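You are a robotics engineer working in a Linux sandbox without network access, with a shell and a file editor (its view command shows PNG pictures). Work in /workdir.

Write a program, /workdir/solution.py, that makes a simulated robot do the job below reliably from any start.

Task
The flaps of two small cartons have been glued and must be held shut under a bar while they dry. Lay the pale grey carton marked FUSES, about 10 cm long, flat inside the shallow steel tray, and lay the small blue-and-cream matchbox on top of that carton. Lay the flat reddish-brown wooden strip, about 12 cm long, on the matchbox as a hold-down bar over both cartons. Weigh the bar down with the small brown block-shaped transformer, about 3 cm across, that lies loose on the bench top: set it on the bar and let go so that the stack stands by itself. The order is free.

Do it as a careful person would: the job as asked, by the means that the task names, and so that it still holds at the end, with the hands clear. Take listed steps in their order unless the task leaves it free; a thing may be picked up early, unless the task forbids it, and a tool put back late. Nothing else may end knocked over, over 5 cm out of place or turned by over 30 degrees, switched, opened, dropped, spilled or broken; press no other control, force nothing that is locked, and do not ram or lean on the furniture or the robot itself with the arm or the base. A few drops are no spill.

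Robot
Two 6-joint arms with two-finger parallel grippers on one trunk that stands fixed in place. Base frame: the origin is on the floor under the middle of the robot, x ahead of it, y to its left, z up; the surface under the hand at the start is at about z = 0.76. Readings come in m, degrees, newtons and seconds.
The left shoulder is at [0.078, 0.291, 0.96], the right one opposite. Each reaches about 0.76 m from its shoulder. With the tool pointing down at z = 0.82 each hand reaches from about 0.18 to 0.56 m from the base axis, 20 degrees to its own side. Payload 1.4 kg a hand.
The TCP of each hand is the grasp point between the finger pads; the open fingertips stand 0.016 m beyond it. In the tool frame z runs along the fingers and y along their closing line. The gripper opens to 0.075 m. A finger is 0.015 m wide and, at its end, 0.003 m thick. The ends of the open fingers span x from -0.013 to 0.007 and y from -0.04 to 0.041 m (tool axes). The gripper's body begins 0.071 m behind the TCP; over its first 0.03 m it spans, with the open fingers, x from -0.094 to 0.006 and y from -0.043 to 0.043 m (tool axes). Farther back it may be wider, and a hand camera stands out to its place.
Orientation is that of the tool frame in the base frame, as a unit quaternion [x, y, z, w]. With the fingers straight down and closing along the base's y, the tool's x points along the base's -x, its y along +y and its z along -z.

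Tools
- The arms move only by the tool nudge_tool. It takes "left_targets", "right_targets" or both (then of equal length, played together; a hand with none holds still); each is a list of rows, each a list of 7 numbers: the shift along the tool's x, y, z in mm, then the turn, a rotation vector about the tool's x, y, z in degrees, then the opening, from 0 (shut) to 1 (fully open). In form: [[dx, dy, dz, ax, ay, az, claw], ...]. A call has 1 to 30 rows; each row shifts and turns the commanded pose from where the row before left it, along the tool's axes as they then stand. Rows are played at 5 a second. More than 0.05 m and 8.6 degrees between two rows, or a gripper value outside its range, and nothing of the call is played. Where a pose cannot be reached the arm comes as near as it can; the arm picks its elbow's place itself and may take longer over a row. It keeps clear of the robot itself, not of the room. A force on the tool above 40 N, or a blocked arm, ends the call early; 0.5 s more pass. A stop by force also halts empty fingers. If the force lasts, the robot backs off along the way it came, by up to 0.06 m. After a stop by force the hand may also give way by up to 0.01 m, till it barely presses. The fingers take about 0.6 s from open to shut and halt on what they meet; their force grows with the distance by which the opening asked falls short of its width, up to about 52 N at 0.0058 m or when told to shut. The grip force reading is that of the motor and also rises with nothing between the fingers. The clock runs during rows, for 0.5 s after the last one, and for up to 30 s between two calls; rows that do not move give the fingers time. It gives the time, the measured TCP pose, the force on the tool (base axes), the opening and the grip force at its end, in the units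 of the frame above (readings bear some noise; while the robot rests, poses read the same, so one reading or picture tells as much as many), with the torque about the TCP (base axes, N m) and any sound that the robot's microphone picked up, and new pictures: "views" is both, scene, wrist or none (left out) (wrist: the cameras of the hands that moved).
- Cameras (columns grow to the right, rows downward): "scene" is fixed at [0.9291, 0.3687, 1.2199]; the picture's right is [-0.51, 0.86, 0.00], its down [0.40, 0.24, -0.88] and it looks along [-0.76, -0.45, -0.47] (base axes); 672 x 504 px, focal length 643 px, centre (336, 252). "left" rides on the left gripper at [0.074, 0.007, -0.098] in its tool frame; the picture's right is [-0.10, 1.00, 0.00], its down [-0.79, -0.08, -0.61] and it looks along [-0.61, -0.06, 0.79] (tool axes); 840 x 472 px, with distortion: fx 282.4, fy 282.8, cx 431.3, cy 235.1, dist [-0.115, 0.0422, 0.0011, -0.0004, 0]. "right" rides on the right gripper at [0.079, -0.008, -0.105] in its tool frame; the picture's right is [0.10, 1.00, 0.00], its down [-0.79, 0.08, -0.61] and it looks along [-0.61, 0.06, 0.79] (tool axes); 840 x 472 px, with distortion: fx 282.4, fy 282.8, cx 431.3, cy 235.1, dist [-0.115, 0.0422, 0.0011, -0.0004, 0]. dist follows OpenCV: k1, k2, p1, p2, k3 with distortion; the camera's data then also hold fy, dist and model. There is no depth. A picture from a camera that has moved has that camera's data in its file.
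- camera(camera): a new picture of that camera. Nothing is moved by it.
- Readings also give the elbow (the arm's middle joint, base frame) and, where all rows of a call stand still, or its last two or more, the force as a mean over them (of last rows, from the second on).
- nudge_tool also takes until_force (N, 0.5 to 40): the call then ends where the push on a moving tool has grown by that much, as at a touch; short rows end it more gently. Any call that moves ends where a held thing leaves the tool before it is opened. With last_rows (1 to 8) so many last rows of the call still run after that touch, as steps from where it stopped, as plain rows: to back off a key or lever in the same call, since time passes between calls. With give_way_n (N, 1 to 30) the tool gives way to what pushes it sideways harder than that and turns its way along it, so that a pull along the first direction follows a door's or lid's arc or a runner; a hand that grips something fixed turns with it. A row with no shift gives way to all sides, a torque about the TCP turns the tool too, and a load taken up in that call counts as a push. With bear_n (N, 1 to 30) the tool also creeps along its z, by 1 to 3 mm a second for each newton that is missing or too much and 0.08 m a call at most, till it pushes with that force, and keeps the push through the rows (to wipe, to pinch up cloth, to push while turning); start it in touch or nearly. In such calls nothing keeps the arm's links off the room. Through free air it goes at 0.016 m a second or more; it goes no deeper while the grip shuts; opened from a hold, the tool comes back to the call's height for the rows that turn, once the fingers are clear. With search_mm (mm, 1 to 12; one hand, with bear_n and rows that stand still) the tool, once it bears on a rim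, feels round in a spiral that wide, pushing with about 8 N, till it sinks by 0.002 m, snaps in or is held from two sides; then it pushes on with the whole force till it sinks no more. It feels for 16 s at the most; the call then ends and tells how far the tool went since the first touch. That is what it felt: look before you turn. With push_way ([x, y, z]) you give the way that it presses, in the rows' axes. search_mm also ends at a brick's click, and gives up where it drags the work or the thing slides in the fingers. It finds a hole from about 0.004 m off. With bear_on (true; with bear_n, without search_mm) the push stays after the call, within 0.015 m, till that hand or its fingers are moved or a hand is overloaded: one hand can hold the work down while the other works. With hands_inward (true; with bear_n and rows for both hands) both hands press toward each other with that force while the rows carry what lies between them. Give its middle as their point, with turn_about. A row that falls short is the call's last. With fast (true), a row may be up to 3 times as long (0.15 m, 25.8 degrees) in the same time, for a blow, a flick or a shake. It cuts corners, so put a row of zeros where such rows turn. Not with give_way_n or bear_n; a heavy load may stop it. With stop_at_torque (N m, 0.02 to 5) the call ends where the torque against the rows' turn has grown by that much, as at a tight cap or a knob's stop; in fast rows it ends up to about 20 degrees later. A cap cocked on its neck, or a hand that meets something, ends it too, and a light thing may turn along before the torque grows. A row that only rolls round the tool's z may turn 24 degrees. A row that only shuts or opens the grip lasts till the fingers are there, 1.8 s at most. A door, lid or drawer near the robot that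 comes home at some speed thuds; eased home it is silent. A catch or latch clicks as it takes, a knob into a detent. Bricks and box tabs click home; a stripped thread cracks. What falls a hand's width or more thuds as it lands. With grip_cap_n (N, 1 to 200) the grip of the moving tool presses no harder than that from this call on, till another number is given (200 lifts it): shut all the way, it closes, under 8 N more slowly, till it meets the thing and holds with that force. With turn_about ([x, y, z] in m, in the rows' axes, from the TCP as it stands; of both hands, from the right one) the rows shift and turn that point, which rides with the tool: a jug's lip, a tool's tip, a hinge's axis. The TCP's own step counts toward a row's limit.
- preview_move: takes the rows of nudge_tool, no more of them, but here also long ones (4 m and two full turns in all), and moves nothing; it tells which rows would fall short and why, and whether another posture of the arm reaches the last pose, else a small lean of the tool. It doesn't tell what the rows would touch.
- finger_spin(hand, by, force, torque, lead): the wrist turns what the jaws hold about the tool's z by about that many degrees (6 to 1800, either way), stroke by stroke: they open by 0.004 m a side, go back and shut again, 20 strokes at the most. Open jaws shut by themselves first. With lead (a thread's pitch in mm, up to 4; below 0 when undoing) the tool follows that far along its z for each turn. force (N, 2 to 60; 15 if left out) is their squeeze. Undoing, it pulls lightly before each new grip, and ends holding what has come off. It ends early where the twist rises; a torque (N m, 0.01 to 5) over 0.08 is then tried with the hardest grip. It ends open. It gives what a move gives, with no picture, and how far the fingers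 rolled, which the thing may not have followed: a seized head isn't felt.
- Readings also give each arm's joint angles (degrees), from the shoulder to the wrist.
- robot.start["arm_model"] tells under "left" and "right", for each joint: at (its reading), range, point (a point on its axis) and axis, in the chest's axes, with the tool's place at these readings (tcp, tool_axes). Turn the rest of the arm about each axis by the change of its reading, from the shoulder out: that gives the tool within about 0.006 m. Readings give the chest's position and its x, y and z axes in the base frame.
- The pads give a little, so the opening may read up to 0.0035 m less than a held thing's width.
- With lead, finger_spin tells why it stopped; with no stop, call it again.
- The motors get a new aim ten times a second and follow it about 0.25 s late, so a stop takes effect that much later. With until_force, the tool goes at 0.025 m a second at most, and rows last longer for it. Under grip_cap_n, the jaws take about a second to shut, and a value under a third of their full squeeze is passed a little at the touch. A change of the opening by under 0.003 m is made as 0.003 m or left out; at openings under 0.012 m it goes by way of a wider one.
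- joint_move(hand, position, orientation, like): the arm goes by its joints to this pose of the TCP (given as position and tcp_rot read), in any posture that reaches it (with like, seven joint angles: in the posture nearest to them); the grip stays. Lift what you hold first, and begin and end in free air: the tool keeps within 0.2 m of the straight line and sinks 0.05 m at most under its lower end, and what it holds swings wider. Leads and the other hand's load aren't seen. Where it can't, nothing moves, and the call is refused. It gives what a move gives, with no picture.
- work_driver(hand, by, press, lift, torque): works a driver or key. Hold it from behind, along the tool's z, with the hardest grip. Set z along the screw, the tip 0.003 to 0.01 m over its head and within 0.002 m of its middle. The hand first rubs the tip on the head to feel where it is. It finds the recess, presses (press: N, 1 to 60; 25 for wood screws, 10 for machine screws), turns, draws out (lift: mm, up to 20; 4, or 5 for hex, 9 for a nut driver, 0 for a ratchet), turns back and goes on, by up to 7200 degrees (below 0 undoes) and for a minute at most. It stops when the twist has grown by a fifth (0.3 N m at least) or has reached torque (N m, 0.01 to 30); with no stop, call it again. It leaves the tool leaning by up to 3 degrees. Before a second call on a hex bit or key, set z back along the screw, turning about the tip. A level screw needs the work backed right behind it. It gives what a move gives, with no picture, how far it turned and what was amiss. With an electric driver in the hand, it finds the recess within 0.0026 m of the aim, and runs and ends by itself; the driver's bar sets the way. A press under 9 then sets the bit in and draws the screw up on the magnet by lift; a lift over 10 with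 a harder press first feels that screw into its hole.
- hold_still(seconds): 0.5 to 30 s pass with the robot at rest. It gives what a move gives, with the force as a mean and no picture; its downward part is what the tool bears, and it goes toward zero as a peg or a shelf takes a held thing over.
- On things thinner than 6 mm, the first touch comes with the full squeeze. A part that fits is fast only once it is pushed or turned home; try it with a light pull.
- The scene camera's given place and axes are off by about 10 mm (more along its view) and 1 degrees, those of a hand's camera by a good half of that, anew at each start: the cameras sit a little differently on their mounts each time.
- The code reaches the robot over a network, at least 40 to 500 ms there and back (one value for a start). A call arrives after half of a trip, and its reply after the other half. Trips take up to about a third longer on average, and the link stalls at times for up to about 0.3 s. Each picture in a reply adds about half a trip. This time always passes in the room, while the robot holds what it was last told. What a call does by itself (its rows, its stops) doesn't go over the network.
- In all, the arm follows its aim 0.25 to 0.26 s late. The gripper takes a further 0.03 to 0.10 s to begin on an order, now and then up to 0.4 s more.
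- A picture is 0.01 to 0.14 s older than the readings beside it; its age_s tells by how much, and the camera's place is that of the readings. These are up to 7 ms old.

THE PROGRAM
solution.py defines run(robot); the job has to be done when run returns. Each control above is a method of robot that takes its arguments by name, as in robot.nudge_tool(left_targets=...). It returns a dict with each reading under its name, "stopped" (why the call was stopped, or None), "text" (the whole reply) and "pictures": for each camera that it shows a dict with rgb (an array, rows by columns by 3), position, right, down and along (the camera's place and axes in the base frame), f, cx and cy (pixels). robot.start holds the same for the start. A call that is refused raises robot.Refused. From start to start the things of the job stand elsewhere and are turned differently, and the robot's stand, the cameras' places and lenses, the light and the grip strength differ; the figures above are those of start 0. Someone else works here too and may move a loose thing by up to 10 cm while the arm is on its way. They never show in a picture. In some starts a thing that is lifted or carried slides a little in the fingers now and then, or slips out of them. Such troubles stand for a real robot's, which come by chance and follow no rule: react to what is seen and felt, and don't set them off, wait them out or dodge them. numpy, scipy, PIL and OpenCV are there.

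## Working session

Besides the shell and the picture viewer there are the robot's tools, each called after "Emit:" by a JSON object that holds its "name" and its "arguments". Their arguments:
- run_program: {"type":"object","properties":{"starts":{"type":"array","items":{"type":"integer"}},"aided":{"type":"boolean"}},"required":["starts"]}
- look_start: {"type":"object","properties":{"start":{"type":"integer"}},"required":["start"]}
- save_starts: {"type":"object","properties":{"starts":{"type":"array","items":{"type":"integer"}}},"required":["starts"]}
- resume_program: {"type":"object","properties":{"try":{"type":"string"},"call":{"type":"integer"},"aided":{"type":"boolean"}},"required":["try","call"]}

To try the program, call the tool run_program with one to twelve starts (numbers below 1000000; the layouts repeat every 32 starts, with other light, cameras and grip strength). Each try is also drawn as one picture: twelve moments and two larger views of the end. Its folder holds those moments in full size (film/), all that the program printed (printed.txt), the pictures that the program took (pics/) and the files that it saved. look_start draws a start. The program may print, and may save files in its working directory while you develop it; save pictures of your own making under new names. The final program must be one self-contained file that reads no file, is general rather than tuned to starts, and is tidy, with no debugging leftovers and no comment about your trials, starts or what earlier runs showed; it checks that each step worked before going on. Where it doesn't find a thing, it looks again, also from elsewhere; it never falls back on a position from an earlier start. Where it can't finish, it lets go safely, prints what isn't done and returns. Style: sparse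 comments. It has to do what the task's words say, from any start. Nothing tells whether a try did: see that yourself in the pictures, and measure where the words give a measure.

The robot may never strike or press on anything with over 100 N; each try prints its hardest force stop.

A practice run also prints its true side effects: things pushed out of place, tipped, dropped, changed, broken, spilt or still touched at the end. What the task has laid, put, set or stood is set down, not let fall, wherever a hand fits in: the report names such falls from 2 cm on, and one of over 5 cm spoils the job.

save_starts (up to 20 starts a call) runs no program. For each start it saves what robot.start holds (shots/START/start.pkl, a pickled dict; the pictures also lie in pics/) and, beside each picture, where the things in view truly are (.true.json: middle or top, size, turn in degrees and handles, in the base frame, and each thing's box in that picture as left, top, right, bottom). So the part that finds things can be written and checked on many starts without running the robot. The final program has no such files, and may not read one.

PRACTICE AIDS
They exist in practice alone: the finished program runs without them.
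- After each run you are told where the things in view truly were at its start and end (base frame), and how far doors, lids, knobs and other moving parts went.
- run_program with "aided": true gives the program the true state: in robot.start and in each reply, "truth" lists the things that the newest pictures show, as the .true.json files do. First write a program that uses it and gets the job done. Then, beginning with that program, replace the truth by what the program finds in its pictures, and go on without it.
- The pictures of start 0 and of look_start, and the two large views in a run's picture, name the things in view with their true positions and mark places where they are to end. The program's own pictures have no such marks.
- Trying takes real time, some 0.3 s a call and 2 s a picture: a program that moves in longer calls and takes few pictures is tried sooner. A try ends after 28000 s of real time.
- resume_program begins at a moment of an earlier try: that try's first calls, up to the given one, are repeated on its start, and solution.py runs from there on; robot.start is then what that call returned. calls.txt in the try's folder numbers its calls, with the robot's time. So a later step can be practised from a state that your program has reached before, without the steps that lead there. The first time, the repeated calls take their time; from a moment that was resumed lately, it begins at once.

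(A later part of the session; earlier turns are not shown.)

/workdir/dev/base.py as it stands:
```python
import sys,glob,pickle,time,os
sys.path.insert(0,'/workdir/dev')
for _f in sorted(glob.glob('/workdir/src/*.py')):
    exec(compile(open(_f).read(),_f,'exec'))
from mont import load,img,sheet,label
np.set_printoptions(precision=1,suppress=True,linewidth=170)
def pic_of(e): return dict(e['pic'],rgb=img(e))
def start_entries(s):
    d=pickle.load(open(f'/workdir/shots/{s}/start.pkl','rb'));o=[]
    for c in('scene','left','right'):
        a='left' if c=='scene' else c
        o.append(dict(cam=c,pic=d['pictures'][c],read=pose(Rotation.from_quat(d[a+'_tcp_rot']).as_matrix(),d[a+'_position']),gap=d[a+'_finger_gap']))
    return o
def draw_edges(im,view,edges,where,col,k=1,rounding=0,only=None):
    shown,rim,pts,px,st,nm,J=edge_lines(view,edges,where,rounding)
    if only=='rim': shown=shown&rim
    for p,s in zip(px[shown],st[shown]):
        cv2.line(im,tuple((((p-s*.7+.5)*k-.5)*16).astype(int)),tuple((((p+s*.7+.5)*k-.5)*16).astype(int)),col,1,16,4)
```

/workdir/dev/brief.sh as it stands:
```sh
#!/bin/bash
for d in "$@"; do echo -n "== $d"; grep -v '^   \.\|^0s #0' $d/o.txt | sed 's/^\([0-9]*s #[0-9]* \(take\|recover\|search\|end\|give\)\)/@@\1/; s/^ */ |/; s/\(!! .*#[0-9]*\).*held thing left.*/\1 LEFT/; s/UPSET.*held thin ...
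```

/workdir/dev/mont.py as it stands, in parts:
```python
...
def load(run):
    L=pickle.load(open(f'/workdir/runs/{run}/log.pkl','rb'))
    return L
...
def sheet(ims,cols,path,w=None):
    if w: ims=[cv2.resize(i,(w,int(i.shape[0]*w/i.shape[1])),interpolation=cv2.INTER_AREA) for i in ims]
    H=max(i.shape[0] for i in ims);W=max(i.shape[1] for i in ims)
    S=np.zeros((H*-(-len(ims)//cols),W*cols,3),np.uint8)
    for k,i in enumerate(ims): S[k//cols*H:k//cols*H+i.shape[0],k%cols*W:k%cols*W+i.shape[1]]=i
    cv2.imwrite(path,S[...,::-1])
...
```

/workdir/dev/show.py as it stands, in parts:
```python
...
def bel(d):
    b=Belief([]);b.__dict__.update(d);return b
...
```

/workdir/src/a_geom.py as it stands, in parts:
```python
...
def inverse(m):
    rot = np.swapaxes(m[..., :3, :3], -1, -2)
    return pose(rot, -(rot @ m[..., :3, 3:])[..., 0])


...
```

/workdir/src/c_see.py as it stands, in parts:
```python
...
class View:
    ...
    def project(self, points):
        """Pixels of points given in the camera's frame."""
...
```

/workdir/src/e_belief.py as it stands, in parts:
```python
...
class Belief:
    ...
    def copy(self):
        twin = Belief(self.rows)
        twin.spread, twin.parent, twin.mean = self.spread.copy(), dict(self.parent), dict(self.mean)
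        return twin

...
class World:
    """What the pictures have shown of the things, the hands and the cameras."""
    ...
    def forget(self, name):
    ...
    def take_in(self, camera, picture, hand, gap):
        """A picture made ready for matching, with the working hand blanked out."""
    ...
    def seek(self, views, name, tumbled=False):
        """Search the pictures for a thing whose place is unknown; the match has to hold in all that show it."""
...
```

Emit:
{"name": "run_program", "arguments": {"starts": [104,105,107,108,110,111,112,113,114,97], "aided": true}}

```text
start 104: the program ran to its end; ended at 368 s after 234 calls; force stops 0; side effects: none; picture: runs/022_start104/film.png
truly, at the start (base frame, m): fuse box middle [0.424, -0.115, 0.775], turned 73.0 degrees; parts tray middle [0.598, 0.023, 0.77], turned 38.0 degrees; matchbox middle [0.303, -0.025, 0.767], turned -160.0 degrees; wooden offcut middle [0.441, 0.011, 0.766], turned -45.0 degrees; small transformer middle [0.629, 0.134, 0.769], turned 45.0 degrees; opened television middle [0.493, -0.576, 0.926], turned 78.0 degrees; inner mains lead middle [0.407, -0.641, 0.775]; anode lead middle [0.528, -0.486, 0.897]; yoke harness middle [0.517, -0.541, 0.867]; AA battery middle [0.577, -0.129, 0.767], turned 138.0 degrees; TV main board middle [0.572, -0.493, 0.807], turned 78.0 degrees; AA battery middle [0.556, -0.15, 0.767], turned 130.0 degrees; neck board harness middle [0.595, -0.585, 0.874]; red speaker wire middle [0.508, -0.703, 0.781]
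truly, at the end (base frame, m): fuse box middle [0.599, 0.023, 0.779], turned 128.0 degrees; parts tray middle [0.598, 0.023, 0.77], turned 38.0 degrees; matchbox middle [0.596, 0.021, 0.801], turned 128.0 degrees; wooden offcut middle [0.594, 0.021, 0.814], turned 39.0 degrees; small transformer middle [0.59, 0.023, 0.829], turned 53.0 degrees
truly, parts that move: sprung battery contact slides from 0 (shut) to 4 (open) mm: -0 at the start, -0 to -0 on the way, -0 at the end; black test button slides from 0 (shut) to 1 (open) mm: -0 at the start, -0 to -0 on the way, -0 at the end; tester switch turns from -10 (shut) to 10 (open) degrees: -10 at the start, -10 to -10 on the way, -10 at the end; mains switch turns from -10 (shut) to 10 (open) degrees: 10 at the start, 10 to 10 on the way, 10 at the end
SABOTAGE drop carton [-0. -0.  0.]
Trying again: test
Done: the carton, matchbox, strip and transformer stand stacked in the tray.

start 105: the program ran to its end; ended at 502 s after 301 calls; force stops 0; side effects: none; picture: runs/022_start105/film.png
truly, at the start (base frame, m): fuse box middle [0.339, -0.152, 0.775], turned 104.0 degrees; parts tray middle [0.523, -0.074, 0.77], turned -79.0 degrees; matchbox middle [0.24, -0.11, 0.767], turned -147.0 degrees; wooden offcut middle [0.397, 0.001, 0.766], turned -142.0 degrees; small transformer middle [0.559, 0.064, 0.769], turned 45.0 degrees; AA battery middle [0.486, -0.221, 0.767], turned 130.0 degrees; AA battery middle [0.507, -0.2, 0.767], turned 138.0 degrees; dusting brush middle [0.535, -0.371, 0.766], turned 115.0 degrees; black test button middle [0.601, -0.244, 0.78], slid to -0.0 (shut 0.0, open 0.001); battery checker middle [0.608, -0.212, 0.775], turned -143.0 degrees; anode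 lead middle [0.458, -0.557, 0.897]
truly, at the end (base frame, m): fuse box middle [0.52, -0.075, 0.779], turned -168.0 degrees; parts tray middle [0.521, -0.075, 0.77], turned -79.0 degrees; matchbox middle [0.517, -0.075, 0.801], turned -169.0 degrees; wooden offcut middle [0.516, -0.074, 0.814], turned 102.0 degrees; small transformer middle [0.516, -0.072, 0.829], turned 42.0 degrees
truly, parts that move: black test button slides from 0 (shut) to 1 (open) mm: -0 at the start, -0 to -0 on the way, -0 at the end; tester switch turns from -10 (shut) to 10 (open) degrees: -10 at the start, -10 to -10 on the way, -10 at the end; sprung battery contact slides from 0 (shut) to 4 (open) mm: -0 at the start, -0 to -0 on the way, -0 at the end
Trying again: things have moved since the step was planned
SABOTAGE drop matchbox [-0.  0.  0.]
Trying again: test
Trying again: the right arm stopped: stopped in row 4 (right hand): the held thing left the tool; the commanded pose is now the measured one
Trying again: the right arm stopped: stopped in row 5 (right hand): the held thing left the tool; the commanded pose is now the measured one
Done: the carton, matchbox, strip and transformer stand stacked in the tray.

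start 107: the program ran to its end; ended at 608 s after 288 calls; force stops 0; side effects: relay tipped; picture: runs/022_start107/film.png
truly, at the start (base frame, m): fuse box middle [0.371, -0.248, 0.775], turned 122.0 degrees; parts tray middle [0.544, 0.006, 0.77], turned -120.0 degrees; matchbox middle [0.395, -0.042, 0.767], turned 86.0 degrees; wooden offcut middle [0.494, 0.181, 0.766], turned -91.0 degrees; small transformer middle [0.594, 0.099, 0.769], turned 45.0 degrees; AA battery middle [0.521, -0.186, 0.767], turned 130.0 degrees; AA battery middle [0.542, -0.164, 0.767], turned 138.0 degrees; dusting brush middle [0.57, -0.335, 0.766], turned 115.0 degrees
truly, at the end (base frame, m): fuse box middle [0.547, 0.006, 0.779], turned -30.0 degrees; parts tray middle [0.544, 0.005, 0.77], turned -119.0 degrees; matchbox middle [0.545, 0.008, 0.801], turned 150.0 degrees; wooden offcut middle [0.543, 0.008, 0.814], turned 31.0 degrees; small transformer middle [0.208, -0.167, 0.778], turned 135.0 degrees
truly, parts that move: sprung battery contact slides from 0 (shut) to 4 (open) mm: -0 at the start, -0 to -0 on the way, -0 at the end; black test button slides from 0 (shut) to 1 (open) mm: -0 at the start, -0 to -0 on the way, -0 at the end; tester switch turns from -10 (shut) to 10 (open) degrees: -10 at the start, -10 to -10 on the way, -10 at the end
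Trying again: things have moved since the step was planned
SABOTAGE edge transformer [ 0.2 -0.2  0.8]
Trying again: test
Not done: the transformer was not found. Not stacked: transformer.

start 108: the program ran to its end; ended at 380 s after 236 calls; force stops 0; side effects: none; picture: runs/022_start108/film.png
truly, at the start (base frame, m): fuse box middle [0.267, -0.061, 0.775], turned -146.0 degrees; parts tray middle [0.482, -0.086, 0.77], turned 40.0 degrees; matchbox middle [0.327, -0.003, 0.767], turned 70.0 degrees; wooden offcut middle [0.439, 0.067, 0.766], turned 45.0 degrees; small transformer middle [0.594, 0.099, 0.769], turned 45.0 degrees; AA battery middle [0.521, -0.186, 0.767], turned 130.0 degrees; AA battery middle [0.542, -0.164, 0.767], turned 138.0 degrees; dusting brush middle [0.57, -0.335, 0.766], turned 115.0 degrees
truly, at the end (base frame, m): fuse box middle [0.484, -0.086, 0.779], turned 129.0 degrees; parts tray middle [0.482, -0.086, 0.77], turned 40.0 degrees; matchbox middle [0.485, -0.087, 0.801], turned 129.0 degrees; wooden offcut middle [0.484, -0.087, 0.814], turned 39.0 degrees; small transformer middle [0.482, -0.085, 0.829], turned 39.0 degrees
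truly, parts that move: sprung battery contact slides from 0 (shut) to 4 (open) mm: -0 at the start, -0 to -0 on the way, -0 at the end; black test button slides from 0 (shut) to 1 (open) mm: -0 at the start, -0 to -0 on the way, -0 at the end; tester switch turns from -10 (shut) to 10 (open) degrees: -10 at the start, -10 to -10 on the way, -10 at the end
SABOTAGE drop strip [0. 0. 0.]
Trying again: test
Done: the carton, matchbox, strip and transformer stand stacked in the tray.

start 110: the program ran to its end; ended at 491 s after 247 calls; force stops 0; side effects: none; picture: runs/022_start110/film.png
truly, at the start (base frame, m): fuse box middle [0.365, -0.18, 0.775], turned -15.0 degrees; parts tray middle [0.533, 0.003, 0.77], turned -90.0 degrees; matchbox middle [0.229, -0.033, 0.767], turned 17.0 degrees; wooden offcut middle [0.356, 0.043, 0.766], turned 40.0 degrees; small transformer middle [0.559, 0.134, 0.769], turned 45.0 degrees; AA battery middle [0.486, -0.15, 0.767], turned 130.0 degrees; AA battery middle [0.507, -0.129, 0.767], turned 138.0 degrees; dusting brush middle [0.535, -0.3, 0.766], turned 115.0 degrees; black test button middle [0.601, -0.173, 0.78], slid to -0.0 (shut 0.0, open 0.001); sprung battery contact middle [0.614, -0.107, 0.785], slid to -0.0 (shut 0.0, open 0.004); battery checker middle [0.608, -0.142, 0.775], turned -143.0 degrees; anode lead middle [0.458, -0.486, 0.897]; opened television middle [0.423, -0.576, 0.926], turned 78.0 degrees; yoke harness middle [0.446, -0.541, 0.867]
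truly, at the end (base frame, m): fuse box middle [0.535, 0.004, 0.779], turned -180.0 degrees; parts tray middle [0.531, 0.002, 0.77], turned -89.0 degrees; matchbox middle [0.535, 0.003, 0.801], turned 90.0 degrees; wooden offcut middle [0.531, 0.004, 0.814], turned -89.0 degrees; small transformer middle [0.531, 0.004, 0.829], turned 31.0 degrees
truly, parts that move: black test button slides from 0 (shut) to 1 (open) mm: -0 at the start, -0 to -0 on the way, -0 at the end; sprung battery contact slides from 0 (shut) to 4 (open) mm: -0 at the start, -0 to -0 on the way, -0 at the end; tester switch turns from -10 (shut) to 10 (open) degrees: -10 at the start, -10 to -10 on the way, -10 at the end
SABOTAGE back carton
Trying again: test
Done: the carton, matchbox, strip and transformer stand stacked in the tray.

start 111: the program ran to its end; ended at 349 s after 237 calls; force stops 0; side effects: relay tipped; picture: runs/022_start111/film.png
truly, at the start (base frame, m): fuse box middle [0.37, -0.114, 0.775], turned 174.0 degrees; parts tray middle [0.508, 0.042, 0.77], turned 146.0 degrees; matchbox middle [0.349, 0.011, 0.767], turned -34.0 degrees; wooden offcut middle [0.395, 0.131, 0.766], turned 93.0 degrees; small transformer middle [0.559, 0.134, 0.769], turned 45.0 degrees; AA battery middle [0.486, -0.15, 0.767], turned 130.0 degrees; AA battery middle [0.507, -0.129, 0.767], turned 138.0 degrees; dusting brush middle [0.535, -0.3, 0.766], turned 115.0 degrees; battery checker middle [0.608, -0.142, 0.775], turned -143.0 degrees
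truly, at the end (base frame, m): fuse box middle [0.511, 0.042, 0.779], turned -124.0 degrees; parts tray middle [0.509, 0.042, 0.77], turned 146.0 degrees; matchbox middle [0.509, 0.044, 0.801], turned 55.0 degrees; wooden offcut middle [0.509, 0.045, 0.814], turned 147.0 degrees; small transformer middle [0.507, 0.046, 0.833], turned -68.0 degrees
truly, parts that move: black test button slides from 0 (shut) to 1 (open) mm: -0 at the start, -0 to -0 on the way, -0 at the end; sprung battery contact slides from 0 (shut) to 4 (open) mm: -0 at the start, -0 to -0 on the way, -0 at the end; tester switch turns from -10 (shut) to 10 (open) degrees: -10 at the start, -10 to -10 on the way, -10 at the end
Trying again: things have moved since the step was planned
SABOTAGE drop transformer [-0.  0.  0.]
Trying again: test
Done: the carton, matchbox, strip and transformer stand stacked in the tray.

start 112: the program ran to its end; ended at 678 s after 371 calls; force stops 0; side effects: relay tipped; picture: runs/022_start112/film.png
truly, at the start (base frame, m): fuse box middle [0.324, -0.208, 0.775], turned -11.0 degrees; parts tray middle [0.529, -0.088, 0.77], turned -18.0 degrees; matchbox middle [0.298, 0.02, 0.767], turned 142.0 degrees; wooden offcut middle [0.397, 0.068, 0.766], turned 58.0 degrees; small transformer middle [0.559, 0.064, 0.769], turned 45.0 degrees; AA battery middle [0.486, -0.221, 0.767], turned 130.0 degrees; AA battery middle [0.507, -0.2, 0.767], turned 138.0 degrees; sprung battery contact middle [0.614, -0.178, 0.785], slid to -0.0 (shut 0.0, open 0.004); dusting brush middle [0.535, -0.371, 0.766], turned 115.0 degrees; battery checker middle [0.608, -0.212, 0.775], turned -143.0 degrees
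truly, at the end (base frame, m): fuse box middle [0.543, -0.069, 0.779], turned 73.0 degrees; parts tray middle [0.536, -0.079, 0.77], turned -17.0 degrees; matchbox middle [0.542, -0.069, 0.801], turned 72.0 degrees; wooden offcut middle [0.541, -0.07, 0.814], turned -18.0 degrees; small transformer middle [0.541, -0.07, 0.833], turned -142.0 degrees
truly, parts that move: sprung battery contact slides from 0 (shut) to 4 (open) mm: -0 at the start, -0 to -0 on the way, -0 at the end; black test button slides from 0 (shut) to 1 (open) mm: -0 at the start, -0 to -0 on the way, -0 at the end; tester switch turns from -10 (shut) to 10 (open) degrees: -10 at the start, -10 to -10 on the way, -10 at the end
SABOTAGE drop transformer [-0. -0.  0.]
Trying again: test
Trying again: the transformer is not where it was
Trying again: the hand did not come down where it should
Trying again: the hand did not come down where it should
Trying again: the hand did not come down where it should
Trying again: the hand did not come down where it should
Trying again: the hand did not come down where it should
Done: the carton, matchbox, strip and transformer stand stacked in the tray.

start 113: the program ran to its end; ended at 451 s after 241 calls; force stops 0; side effects: none; picture: runs/022_start113/film.png
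truly, at the start (base frame, m): fuse box middle [0.226, -0.155, 0.775], turned -66.0 degrees; parts tray middle [0.42, -0.026, 0.77], turned -128.0 degrees; matchbox middle [0.267, -0.038, 0.767], turned 74.0 degrees; wooden offcut middle [0.385, 0.119, 0.766], turned -168.0 degrees; small transformer middle [0.559, 0.134, 0.769], turned 45.0 degrees; AA battery middle [0.486, -0.15, 0.767], turned 130.0 degrees; AA battery middle [0.507, -0.129, 0.767], turned 138.0 degrees; dusting brush middle [0.535, -0.3, 0.766], turned 115.0 degrees; black test button middle [0.601, -0.173, 0.78], slid to -0.0 (shut 0.0, open 0.001); battery checker middle [0.608, -0.142, 0.775], turned -143.0 degrees; sprung battery contact middle [0.614, -0.107, 0.785], slid to -0.0 (shut 0.0, open 0.004); anode lead middle [0.458, -0.486, 0.897]; opened television middle [0.423, -0.576, 0.926], turned 78.0 degrees; solder reel middle [0.679, -0.296, 0.773], turned 5.0 degrees; yoke harness middle [0.446, -0.541, 0.867]; TV main board middle [0.501, -0.493, 0.807], turned 78.0 degrees
truly, at the end (base frame, m): fuse box middle [0.421, -0.024, 0.779], turned -38.0 degrees; parts tray middle [0.42, -0.026, 0.77], turned -128.0 degrees; matchbox middle [0.424, -0.026, 0.801], turned 143.0 degrees; wooden offcut middle [0.424, -0.025, 0.814], turned -128.0 degrees; small transformer middle [0.422, -0.023, 0.829], turned -113.0 degrees
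truly, parts that move: black test button slides from 0 (shut) to 1 (open) mm: -0 at the start, -0 to -0 on the way, -0 at the end; sprung battery contact slides from 0 (shut) to 4 (open) mm: -0 at the start, -0 to -0 on the way, -0 at the end; tester switch turns from -10 (shut) to 10 (open) degrees: -10 at the start, -10 to -10 on the way, -10 at the end
SABOTAGE drop carton [-0. -0.  0.]
Trying again: test
Done: the carton, matchbox, strip and transformer stand stacked in the tray.

start 114: the program ran to its end; ended at 541 s after 287 calls; force stops 0; side effects: none; picture: runs/022_start114/film.png
truly, at the start (base frame, m): fuse box middle [0.293, -0.268, 0.775], turned 166.0 degrees; parts tray middle [0.498, -0.137, 0.77], turned 50.0 degrees; matchbox middle [0.344, -0.071, 0.767], turned 19.0 degrees; wooden offcut middle [0.518, 0.021, 0.766], turned -128.0 degrees; small transformer middle [0.629, 0.064, 0.769], turned 45.0 degrees; AA battery middle [0.556, -0.221, 0.767], turned 130.0 degrees; AA battery middle [0.577, -0.2, 0.767], turned 138.0 degrees; dusting brush middle [0.606, -0.371, 0.766], turned 115.0 degrees; anode lead middle [0.528, -0.557, 0.897]; black test button middle [0.671, -0.244, 0.78], slid to -0.0 (shut 0.0, open 0.001); battery checker middle [0.679, -0.212, 0.775], turned -143.0 degrees; sprung battery contact middle [0.684, -0.178, 0.785], slid to -0.0 (shut 0.0, open 0.004); opened television middle [0.493, -0.647, 0.926], turned 78.0 degrees; TV main board middle [0.572, -0.564, 0.807], turned 78.0 degrees; solder reel middle [0.75, -0.367, 0.773], turned 5.0 degrees
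truly, at the end (base frame, m): fuse box middle [0.499, -0.136, 0.779], turned 140.0 degrees; parts tray middle [0.499, -0.137, 0.77], turned 50.0 degrees; matchbox middle [0.499, -0.135, 0.801], turned 140.0 degrees; wooden offcut middle [0.499, -0.133, 0.814], turned -130.0 degrees; small transformer middle [0.499, -0.132, 0.829], turned 49.0 degrees
truly, parts that move: black test button slides from 0 (shut) to 1 (open) mm: -0 at the start, -0 to -0 on the way, -0 at the end; sprung battery contact slides from 0 (shut) to 4 (open) mm: -0 at the start, -0 to -0 on the way, -0 at the end; tester switch turns from -10 (shut) to 10 (open) degrees: -10 at the start, -10 to -10 on the way, -10 at the end
SABOTAGE drop matchbox [ 0. -0.  0.]
Trying again: test
Trying again: the right arm stopped: stopped in row 5 (right hand): the held thing left the tool; the commanded pose is now the measured one
Trying again: the right arm stopped: stopped in row 5 (right hand): the held thing left the tool; the commanded pose is now the measured one
Done: the carton, matchbox, strip and transformer stand stacked in the tray.

start 97: the program ran to its end; ended at 399 s after 250 calls; force stops 0; side effects: none; picture: runs/022_start97/film.png
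truly, at the start (base frame, m): fuse box middle [0.417, -0.192, 0.775], turned 145.0 degrees; parts tray middle [0.572, -0.053, 0.77], turned -29.0 degrees; matchbox middle [0.313, -0.069, 0.767], turned -166.0 degrees; wooden offcut middle [0.397, -0.005, 0.766], turned 47.0 degrees; small transformer middle [0.629, 0.064, 0.769], turned 45.0 degrees; AA battery middle [0.556, -0.221, 0.767], turned 130.0 degrees; AA battery middle [0.577, -0.2, 0.767], turned 138.0 degrees; dusting brush middle [0.606, -0.371, 0.766], turned 115.0 degrees; black test button middle [0.671, -0.244, 0.78], slid to -0.0 (shut 0.0, open 0.001); battery checker middle [0.679, -0.212, 0.775], turned -143.0 degrees; sprung battery contact middle [0.684, -0.178, 0.785], slid to -0.0 (shut 0.0, open 0.004); anode lead middle [0.528, -0.557, 0.897]; opened television middle [0.493, -0.647, 0.926], turned 78.0 degrees; yoke harness middle [0.517, -0.612, 0.867]
truly, at the end (base frame, m): fuse box middle [0.57, -0.051, 0.779], turned 60.0 degrees; parts tray middle [0.572, -0.054, 0.77], turned -29.0 degrees; matchbox middle [0.569, -0.052, 0.801], turned -119.0 degrees; wooden offcut middle [0.569, -0.053, 0.814], turned -30.0 degrees; small transformer middle [0.567, -0.05, 0.829], turned 59.0 degrees
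truly, parts that move: black test button slides from 0 (shut) to 1 (open) mm: -0 at the start, -0 to -0 on the way, -0 at the end; sprung battery contact slides from 0 (shut) to 4 (open) mm: -0 at the start, -0 to -0 on the way, -0 at the end; tester switch turns from -10 (shut) to 10 (open) degrees: -10 at the start, -10 to -10 on the way, -10 at the end
SABOTAGE drop matchbox [-0. -0.  0.]
Trying again: test
Done: the carton, matchbox, strip and transformer stand stacked in the tray.
```

```bash
cd /workdir; dev/brief.sh runs/022_start107 runs/022_start112 | grep -A30 'take transformer\|^==' | grep -v 'take [cms]' | cut -c1-330
```

```text
== runs/022_start107
#15 recover  @6
#221 take transformer @84 |plan left lean -35 w 0.026 gap 0.048 cost 3.3 |low [0 1 -1] |#247 put transformer @94 |UPSET #253 test
#253 recover  @94 |seek transformer False best 1.87 1.84 1.74 1.73 true [208 -167 778] 90 |seek transformer False best 1.87 1.84 1.74 1.73 true [208 -167 778] 90
#258 search transformer @96 |seek transformer False best 1.91 1.61 1.60 1.54 true [208 -167 778] 90 |seek transformer False best 1.92 1.63 1.62 1.54 true [208 -167 778] 90
#262 search transformer @98 |seek transformer False best 1.77 1.63 1.58 1.57 true [208 -167 778] 90 |seek transformer False best 1.76 1.67 1.58 1.57 true [208 -167 778] 90
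#267 search transformer @100 |seek transformer False best 1.83 1.56 1.53 1.35 true [208 -167 778] 90 |seek transformer False best 1.80 1.56 1.53 1.37 true [208 -167 778] 90
#272 search transformer @102 |seek transformer False best 1.92 1.86 1.66 1.60 true [208 -167 778] 90 |seek transformer False best 1.87 1.86 1.60 1.51 true [208 -167 778] 90
#277 search transformer @104 |seek transformer False best 1.85 1.50 1.46 1.46 true [208 -167 778] 90 |seek transformer False best 1.75 1.52 1.52 1.34 true [208 -167 778] 90
#282 search transformer @106 |seek transformer False best 1.79 1.49 1.45 1.45 true [208 -167 778] 90 |seek transformer False best 1.52 1.48 1.31 1.25 true [208 -167 778] 90
#287 search transformer @108
#287 give_up  @108
#288 end
== runs/022_start112
#165 take transformer @62 |plan left lean -40 w 0.026 gap 0.048 cost 3.8 |low [-1 1 -1] |#191 put transformer @72 |UPSET #193 test
#193 recover  @72 |seek transformer True [562 -70 803] up [ 0. -0.  1.] on carton best 1.63 1.61 1.57 1.57 true [520 -114 777] 90
#198 take transformer @74 |#198 drag transformer @74 |UPSET #203 the transformer is not where it was
#203 recover  @76 |seek transformer True [513 -116 773] up [-0.  1.  0.] on None best 1.74 1.72 1.58 1.39 true [520 -114 777] 90
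#209 take transformer @78 |plan right lean -40 w 0.036 gap 0.058 cost 6.1 |UPSET #224 the hand did not come down where it should
#224 recover  @84
#229 take transformer @86 |plan right lean -45 w 0.036 gap 0.058 cost 8.6 |UPSET #243 the hand did not come down where it should
#243 recover  @92
#248 take transformer @94 |plan right lean -45 w 0.036 gap 0.058 cost 7.6 |UPSET #267 the hand did not come down where it should
#267 recover  @102
#272 take transformer @104 |plan right lean -40 w 0.036 gap 0.058 cost 6.2 |UPSET #292 the hand did not come down where it should
#292 recover  @112
#297 take transformer @114 |plan right lean -25 w 0.036 gap 0.058 cost 6.8 |UPSET #313 the hand did not come down where it should
#313 recover  @120
#318 take transformer @122 |plan right lean -30 w 0.036 gap 0.058 cost 5.2 |low [-1 0 3] |#339 put transformer @130 |low [-1 0 0] rel [-1 0 19] true [-1 0 19] |placed True rel [0 0 19] true [0 0 19] twist -1
#371 end
```

```bash
cd /workdir/dev; export OMP_NUM_THREADS=1 OPENBLAS_NUM_THREADS=1; cat > t_sk.py <<'EOF'
# python t_sk.py RUN i,j name: replay a search, and rate the true place
from show import *
L=load(sys.argv[1]);name=sys.argv[3];ims=[]
for i in map(int,sys.argv[2].split(',')):
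    e=L[i];hand=e['hand'];W=World();W.finger_fits.update(left=9,right=9);W.casts[hand]=list(e['casts'][:-1]);W.casts['scene']=list(L[i+1]['casts'][:-1])
    W.belief=bel(e['after']).copy();W.forget(name);T=e['T'][name][0];W.last_place[name]=T[:3,3];vs=[W.take_in(x['cam'],pic_of(x),hand,x['gap']) for x in L[i:i+2]]
    old=World.sight;S=[]
    def sight(s,v,n,*a):
        r=old(s,v,n,*a);w=s[v.frame]@r.where
        if r.seen>.3 and (r.merit>1.45 or np.linalg.norm((w-T)[:3,3])<.02): S.append('%s %.2f %s %d'%(v.frame[0],r.merit,(w[:3,3]*1e3).astype(int),np.abs(w[2,:3]).argmax()))
        return r
    World.sight=sight;print(i,W.seek(vs,name,True),T[:3,3]*1e3,' | '.join(S));World.sight=old
    for v,x in zip(vs,L[i:i+2]):
        c=v.project((inverse(W[v.frame])@T)[:3,3]);s=v.shares
        for im in (img(x),(np.dstack([s['transformer'],s['tray'],s['other']])*255).astype(np.uint8)):
            ims.append(cv2.resize(cv2.getRectSubPix(im,(130,130),(float(c[0]),float(c[1]))),None,fx=1.8,fy=1.8))
sheet(ims,8,'../out/a.png')
EOF
python t_sk.py 022_start107 96,98 transformer | cut -c1-900
```

```text
96 True [ 208. -167.  778.] s 1.62 [ 212 -152  779] 2 | s 1.62 [ 212 -152  779] 2 | s 1.73 [ 217 -149  782] 0 | s 1.90 [ 214 -151  783] 0
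98 False [ 208. -167.  778.] r 1.73 [552   1 807] 1 | s 0.74 [ 203 -149  771] 2 | s 1.58 [ 211 -149  779] 2 | s 1.56 [ 210 -149  779] 2
```

View /workdir/out/a.png

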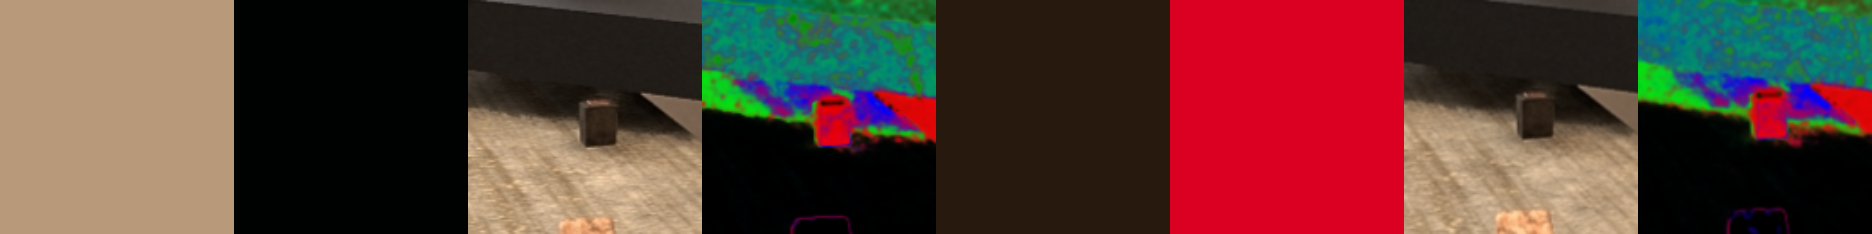

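```bash
cd /workdir; ls; cat build.sh; wc -l src/*.py; ls runs | tail -30
```

```text
build.sh
dev
out
pics
runs
shots
solution.py
src
start0
#!/bin/bash
cd /workdir; : > solution.py
for f in src/*.py; do [ -s solution.py ] && printf '\n\n' >> solution.py; cat $f >> solution.py; done
for h in "$@"; do cat dev/$h.py >> solution.py; done
python -c "import ast;ast.parse(open('solution.py').read())"; wc -l solution.py
  158 src/a_geom.py
  207 src/b_arm.py
  320 src/c_see.py
  163 src/d_plan.py
  445 src/e_belief.py
  376 src/f_job.py
 1669 total
020_start72
020_start73
020_start74
020_start75
020_start76
020_start77
020_start78
020_start79
021_start100
021_start101
021_start102
021_start103
021_start80
021_start81
021_start82
021_start83
021_start96
021_start97
021_start98
021_start99
022_start104
022_start105
022_start107
022_start108
022_start110
022_start111
022_start112
022_start113
022_start114
022_start97
```

```bash
cd /workdir; cat src/f_job.py
```

```text
# ---------------------------------------------------------------- the job

ANY_TURN = (np.arange(0, 360, 20) * DEG, np.zeros(18))
BOTH_REACH = np.array([0.42, -0.03, BENCH])


def under(name):
    return STACK[STACK.index(name) - 1]


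class Job:
    """Builds the stack from the bottom up, and mends whatever goes wrong on the way."""

    def __init__(self, robot):
        self.rig, self.world = Rig(robot), World()
        self.failures, self.settings, self.drags = (collections.Counter() for _ in range(3))
        self.arm = self.rig.arms[0]
        self.width, self.source = 0.0, None
        self.handled, self.searches, self.layers = False, 0, 0

    # looking

    def views(self):
        """New pictures from the working hand and from the fixed camera."""
        self.rig.call("hold_still", seconds=0.5)
        pictures = {camera: self.rig.picture(camera) for camera in (self.arm.name, "scene")}
        self.world.follow(self.arm.name, self.arm.read)
        return [self.world.take_in(*item, self.arm.name, self.arm.gap) for item in pictures.items()]

    def look(self, *needed):
        """Update from new pictures; tells whether one of the needed things showed where it should."""
        self.check_grip()
        verdicts = self.world.check(self.views())
        self.arm.error = self.world.belief.mean[self.arm.name]
        if any(missing & set(needed) and not found & set(needed) for found, missing in verdicts):
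            raise Upset(f"the {needed[0]} is not where it was")
        return any(found & set(needed) for found, _ in verdicts)

    def survey(self, arm, point, height):
        """Look at a place from above, and at the whole bench with the fixed camera."""
        self.use(arm)
        way = unit((point - arm.base) * [1, 1, 0])
        place = [*(point - 0.6 * height * way)[:2], BENCH + height]
        self.travel(pose(tool_axes(np.arctan2(way[1], way[0]), 5 * DEG), place))
        return self.world.take_stock(self.views(), self.handled)

    def search(self, name):
        """Look for a thing from a place not tried lately."""
        if self.searches == 6:
            raise Unfinished(f"the {name} was not found")
        point = self.world.last_place[name] + [[0, 0, 0], [0, 0, 0], [0.05, 0.13, 0], [-0.12, -0.1, 0],
                                               [0.1, -0.08, 0], [-0.1, 0.05, 0]][self.searches]
        arm = self.arm if self.world.held() else self.rig.arms[(self.searches + int(point[1] < -0.12)) % 2]
        height = 0.24 if self.searches < 2 else 0.17
        self.searches += 1
        self.survey(arm, np.clip(point, [0.3, -0.2, 0], [0.65, 0.2, 1]), height)
        if name in self.world:
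            self.searches = 0

    # moving

    def use(self, arm):
        """Work with this arm, the other one parked."""
        for other in self.rig.arms:
            if other is not arm:
                other.park()
        self.arm = arm
        self.world.follow(arm.name, arm.read)

    def hand(self):
        """Where the working hand truly is."""
        self.world.follow(self.arm.name, self.arm.read)
        return self.world[self.arm.name]

    def aim(self, tcp, stiff=0.05):
        """The reading at which the working hand truly has this pose."""
        return self.arm.within_reach(tcp @ inverse(self.world.belief.mean[self.arm.name]), stiff)

    def travel(self, tcp):
        balls, held = hand_balls(self.arm.claw * FULL_GAP if not self.world.held() else self.arm.gap), None
        for held in self.world.held():
            points = carry(self.world.belief.mean[held], box_points(SIZES[held]))
            balls = np.vstack([balls, np.c_[points, np.zeros(len(points))]])
        self.arm.go(*route(self.arm, self.aim(tcp, 0.1), balls, self.world.boxes(held)))

    def line_up(self, target, height, needed):
        """Come to rest that high over the target, as the hand's camera sees it."""
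        planned = target()
        self.travel(raised(planned, height + 0.035))
        self.arm.anchor()
        seen = self.look(*needed)
        for attempt in range(4):
            change = step_between(planned, target())
            if np.linalg.norm(change[:3]) > 0.025 or np.linalg.norm(change[3:]) > 15 * DEG:
                raise Upset("things have moved since the step was planned")
            self.arm.arrive(self.aim(raised(target(), height)), again=attempt > 0)
            seen |= self.look(*needed)
            off = np.linalg.norm((self.hand() - target())[:2, 3])
            spin = abs(step_between(self.hand(), target())[5])
            if off < 0.002 + 0.0005 * attempt and spin < (2 + attempt) * DEG:
                break
        if off > 0.006 or (needed and not seen):
            raise Upset("the hand could not be lined up")

    def lower(self, target, needed, past=0.0, leeway=0.0):
        """Sink to the target, and see that the hand got there."""
        for _ in range(2):
            arrived = self.arm.descend(self.aim(raised(target(), -past)))
            self.look(*needed)
            off = (self.hand() - target())[:3, 3]
            if off[2] + min(past, 0) < 0.0025 or not arrived:
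                break
        if off[2] > 0.006 + leeway or np.linalg.norm(off[:2]) > 0.007 + leeway / 2:
            raise Upset("the hand did not come down where it should")

    def rise(self, height):
        start = self.arm.read
        self.arm.go(self.arm.above(start, 0.01), self.arm.above(start, 0.022), self.arm.above(start, height), step=0.012)

    def check_grip(self):
        for name in self.world.held():
            if abs(self.arm.gap - self.width) > 0.005:
                self.world.forget(name)
                raise Upset(f"the {name} slipped out")

    # the state of the stack

    def seat(self, name):
        """Where a thing belongs: on the middle of the one below, along the carton or the bar."""
        below = under(name)
        along = self.world.lying("carton" if name == "strip" else below)[0]
        height = top_of(below, self.world[below]) + self.world.lying(name)[1][2] / 2
        return pose(turn(2, heading(along)), [*self.world[below][:2, 3], height])

    def flat(self, name):
        size = self.world.lying(name)[1]
        return size[2] == min(size) or name == "transformer"

    def seated(self, name):
        if name not in self.world or under(name) not in self.world:
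            return False
        frame, size = self.world.lying(name)
        off = inverse(self.seat(name)) @ frame
        if abs(off[2, 3]) > 0.004 or off[2, 2] < np.cos(5 * DEG) or not self.flat(name):
            return False
        if name == "carton":
            return bool(np.all(np.abs(carry(off, box_points(size, 1))[:, :2]) < np.array(SIZES["tray"][:2]) / 2 + 0.001))
        leeway = 0.016 if self.world.borne_by(name) else min(0.007 + 0.002 * self.settings[name], 0.012)
        return np.linalg.norm(off[:2, 3]) < leeway

    def next_thing(self):
        return next((name for name in STACK[1:] if name in self.world.held() or not self.seated(name)), None)

    def lying_over(self, name, frame, size, margin):
        """The highest of the things not yet stacked that reach over this box."""
        column = raised(frame, size[2] / 2 + 0.05), (size[0] + margin, size[1] + margin, 0.106)
        over = [other for other in STACK[STACK.index(self.next_thing()):] if other != name and other in self.world
                and (box_distance(carry(self.world[other], box_points(SIZES[other], 0.006)), *column) < 0).any()]
        return max(over, key=lambda other: self.world[other][2, 3], default=None)

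    def in_the_way(self, name):
        size = self.world.lying(name)[1]
        return self.lying_over(name, raised(self.seat(name), -size[2]), size, 0.004)

    def destinations(self, name):
        """Where to put a thing, best first: its seat if that is ready, else bare places on the bench."""
        if name == self.next_thing() and under(name) in self.world and self.flat(name) and not self.in_the_way(name):
            yield under(name), lambda: self.seat(name), twists(name)
        spots = self.world.bare_spots(name) + [0, 0, self.world.lying(name)[1][2] / 2]
        costs = np.linalg.norm(spots - BOTH_REACH, axis=1)
        costs += 0.3 * (np.linalg.norm((spots - self.world[name][:3, 3])[:, :2], axis=1) < 0.04)
        for spot in spots[np.argsort(costs)[:60:6]]:
            yield None, lambda spot=spot: pose(pos=spot), ANY_TURN

    # picking and placing

    def whim(self, name):
        """A random cost that grows with the failures, so that a failed plan isn't simply repeated."""
        return min(self.failures[name], 4) * self.world.chance.random()

    def plan(self, name):
        """The best grasp with a place to set the thing down; None if it has to be dragged first."""
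        frame, size = self.world.lying(name)
        if not self.flat(name) and frame[2, 3] - size[2] / 2 < BENCH + 0.003:
            return None
        boxes = self.world.boxes(name)
        options = grasps(self.rig.arms, frame, size, boxes)
        for option in options:
            option["cost"] += self.whim(name)
        plans = (best_grasp(options, name, spot(), boxes, turns) for _, spot, turns in self.destinations(name))
        return next(filter(None, plans), None)

    def ready(self, arm):
        """Work with this arm; False if its camera had to be set up first, so that plans may be stale."""
        if self.world.finger_fits[arm.name]:
            self.use(arm)
            return True
        self.survey(arm, WORK_MIDDLE, 0.2)
        self.world.finger_fits[arm.name] += 1
        return False

    def drag(self, name):
        """Draw a thing into the open with the fingertips, or pull it over if it stands on edge."""
        frame, size = self.world.lying(name)
        if self.flat(name):
            spots = self.world.bare_spots(name)
            ways = (spots - frame[:3, 3]) * [1, 1, 0]
            lengths = np.linalg.norm(ways, axis=1)
            order = np.argsort(np.linalg.norm(spots - BOTH_REACH, axis=1) + lengths)
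            ways = ways[order][(lengths[order] > 0.04) & (lengths[order] < 0.16)][:48:4]
        else:
            ways = np.outer([-1, 1], frame[:3, size[:2].argmin()] * size[2])
        pull = best_pull(self.rig.arms, frame, size, ways, self.world.boxes(name), lambda: self.whim(name))
        if not pull or self.drags[name] > 3:
            raise Unfinished(f"the {name} is out of reach")
        if not self.ready(pull["arm"]):
            return

        def target():
            return self.world.lying(name)[0] @ inverse(pull["holds"])

        self.arm.claw, self.width = 0.0, 0.03
        self.line_up(target, 0.012, [name])
        self.handled = True
        self.lower(target, [name], 0.002)
        self.drags[name] += 1
        self.world.shove(name, pull["way"])
        self.arm.wipe(pull["way"])
        self.recover()

    def take(self, name):
        if self.settings[name] > 6:
            raise Unfinished(f"the {name} could not be set in its place")
        grasp = self.plan(name)
        if not grasp:
            return self.drag(name)
        if not self.ready(grasp["arm"]):
            return
        self.arm.claw, self.width = grasp["gap"] / FULL_GAP, grasp["width"]
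        depth = min(self.world.lying(name)[1][2], GRIP_DEPTH)

        def target():
            return self.world.lying(name)[0] @ inverse(grasp["holds"])

        self.world.belief.loosen(name, self.world.slack(name, 2))
        self.line_up(target, depth + 0.01, [name])
        self.handled = True
        self.lower(target, [name])
        self.arm.set_gap(0, grip_cap_n=GRIP_FORCE)
        if abs(self.arm.gap - self.width) > 0.004:
            raise Upset(f"the fingers did not shut on the {name}")
        self.world.grip(name, self.arm.name)
        self.source = self.arm.read
        self.rise(0.03)
        self.look()

    def put(self, name):
        def holds():
            return inverse(self.world[self.arm.name]) @ self.world.lying(name)[0]

        for below, spot, turns in self.destinations(name):
            grasp = dict(arm=self.arm, holds=holds(), width=self.width)
            angle, cost = set_down(grasp, name, spot(), self.world.boxes(name), turns)
            if np.isfinite(cost):
                break
        else:
            self.put_back(name)
            raise Upset(f"there was no way to set the {name} down elsewhere")

        def target():
            return spot() @ pose(turn(2, angle)) @ inverse(holds())

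        needed = STACK[:STACK.index(name)][::-1] if below else []
        self.line_up(target, 0.026 if below == "tray" else 0.011, needed)
        # The fingertips must open clear of the face below, or they would draw it along.
        tips = carry(target(), finger_points(self.width + JAW_ROOM, FINGER[:1, 0]))[..., 2].min()
        room = tips - spot()[2, 3] + self.world.lying(name)[1][2] / 2
        self.lower(target, needed, np.clip(room - 0.0045, -0.002, 0.001), 0.004 * min(self.failures[name], 2))
        self.let_go(name, below)
        self.settings[name] += 1
        self.survey(self.arm, self.world[name][:3, 3], 0.18)

    def put_back(self, name):
        self.travel(raised(self.source, 0.05))
        self.arm.arrive(raised(self.source, 0.02))
        self.arm.descend(self.source)
        self.let_go(name, None)

    def let_go(self, name, below):
        self.check_grip()
        self.arm.relax()
        self.hand()
        self.world.release(name, below)
        self.arm.set_gap(self.width + 2 * JAW_ROOM)
        self.rise(0.06)

    def recover(self):
        """Let go of all but a good hold, draw back and look at everything."""
        try:
            self.check_grip()
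        except Upset:
            pass
        if not self.world.held() and self.arm.claw < 0.1:
            self.arm.set_gap(self.width + 2 * JAW_ROOM)
        if not self.arm.parked:
            self.rise(0.03 if self.world.held() else max(0.03, 0.89 - self.arm.read[2, 3]))
            self.arm.anchor()
        self.world.take_stock(self.views(), self.handled)

    def second_look(self):
        """If the stack seems to have lost a layer, look at it afresh before anything is undone."""
        def layers():
            return (STACK + [None]).index(self.next_thing()) - 1

        if layers() < self.layers and self.next_thing() not in self.world.held() and "tray" in self.world:
            for name in STACK[:self.layers + 1]:
                if name in self.world:
                    self.world.belief.loosen(name, self.world.slack(name, 4))
            self.survey(self.arm, self.world["tray"][:3, 3], 0.18)
        self.layers = layers()

    def advance(self):
        """Do the next step; True once the stack has been seen to stand with the hands away."""
        self.second_look()
        name = self.next_thing()
        unknown = [other for other in STACK[:STACK.index(name or STACK[-1]) + 1] if other not in self.world]
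        if unknown:
            self.search(unknown[0])
        elif self.world.held():
            self.put(self.world.held()[0])
        elif name:
            name = self.in_the_way(name) or name
            self.take(self.lying_over(name, *self.world.lying(name), -0.004) or name)
        else:
            found = self.survey(self.arm, self.world["tray"][:3, 3], 0.17)
            self.arm.park()
            return STACK[-1] in found and self.next_thing() is None
        return False

    def work(self):
        upset = False
        for _ in range(60):
            try:
                if upset:
                    self.recover()
                upset = False
                if self.advance():
                    return
            except (Upset, self.rig.robot.Refused) as reason:
                print("Trying again:", reason)
                self.failures[self.next_thing()] += 1
                upset = True
                if max(self.failures.values()) > 10:
                    break
        raise Unfinished("too many attempts failed")

    def give_up(self):
        """Put back whatever is held, and fold the arms."""
        for name in self.world.held():
            self.put_back(name)
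        self.arm.park()


def run(robot):
    job = Job(robot)
    try:
        job.work()
    except Unfinished as reason:
        first = job.next_thing() or STACK[-1]
        print(f"Not done: {reason}. Not stacked: {', '.join(STACK[STACK.index(first):])}.")
        try:
            job.give_up()
        except (Upset, robot.Refused) as trouble:
            print("Could not clear the hand:", trouble)
    else:
        print("Done: the carton, matchbox, strip and transformer stand stacked in the tray.")
```

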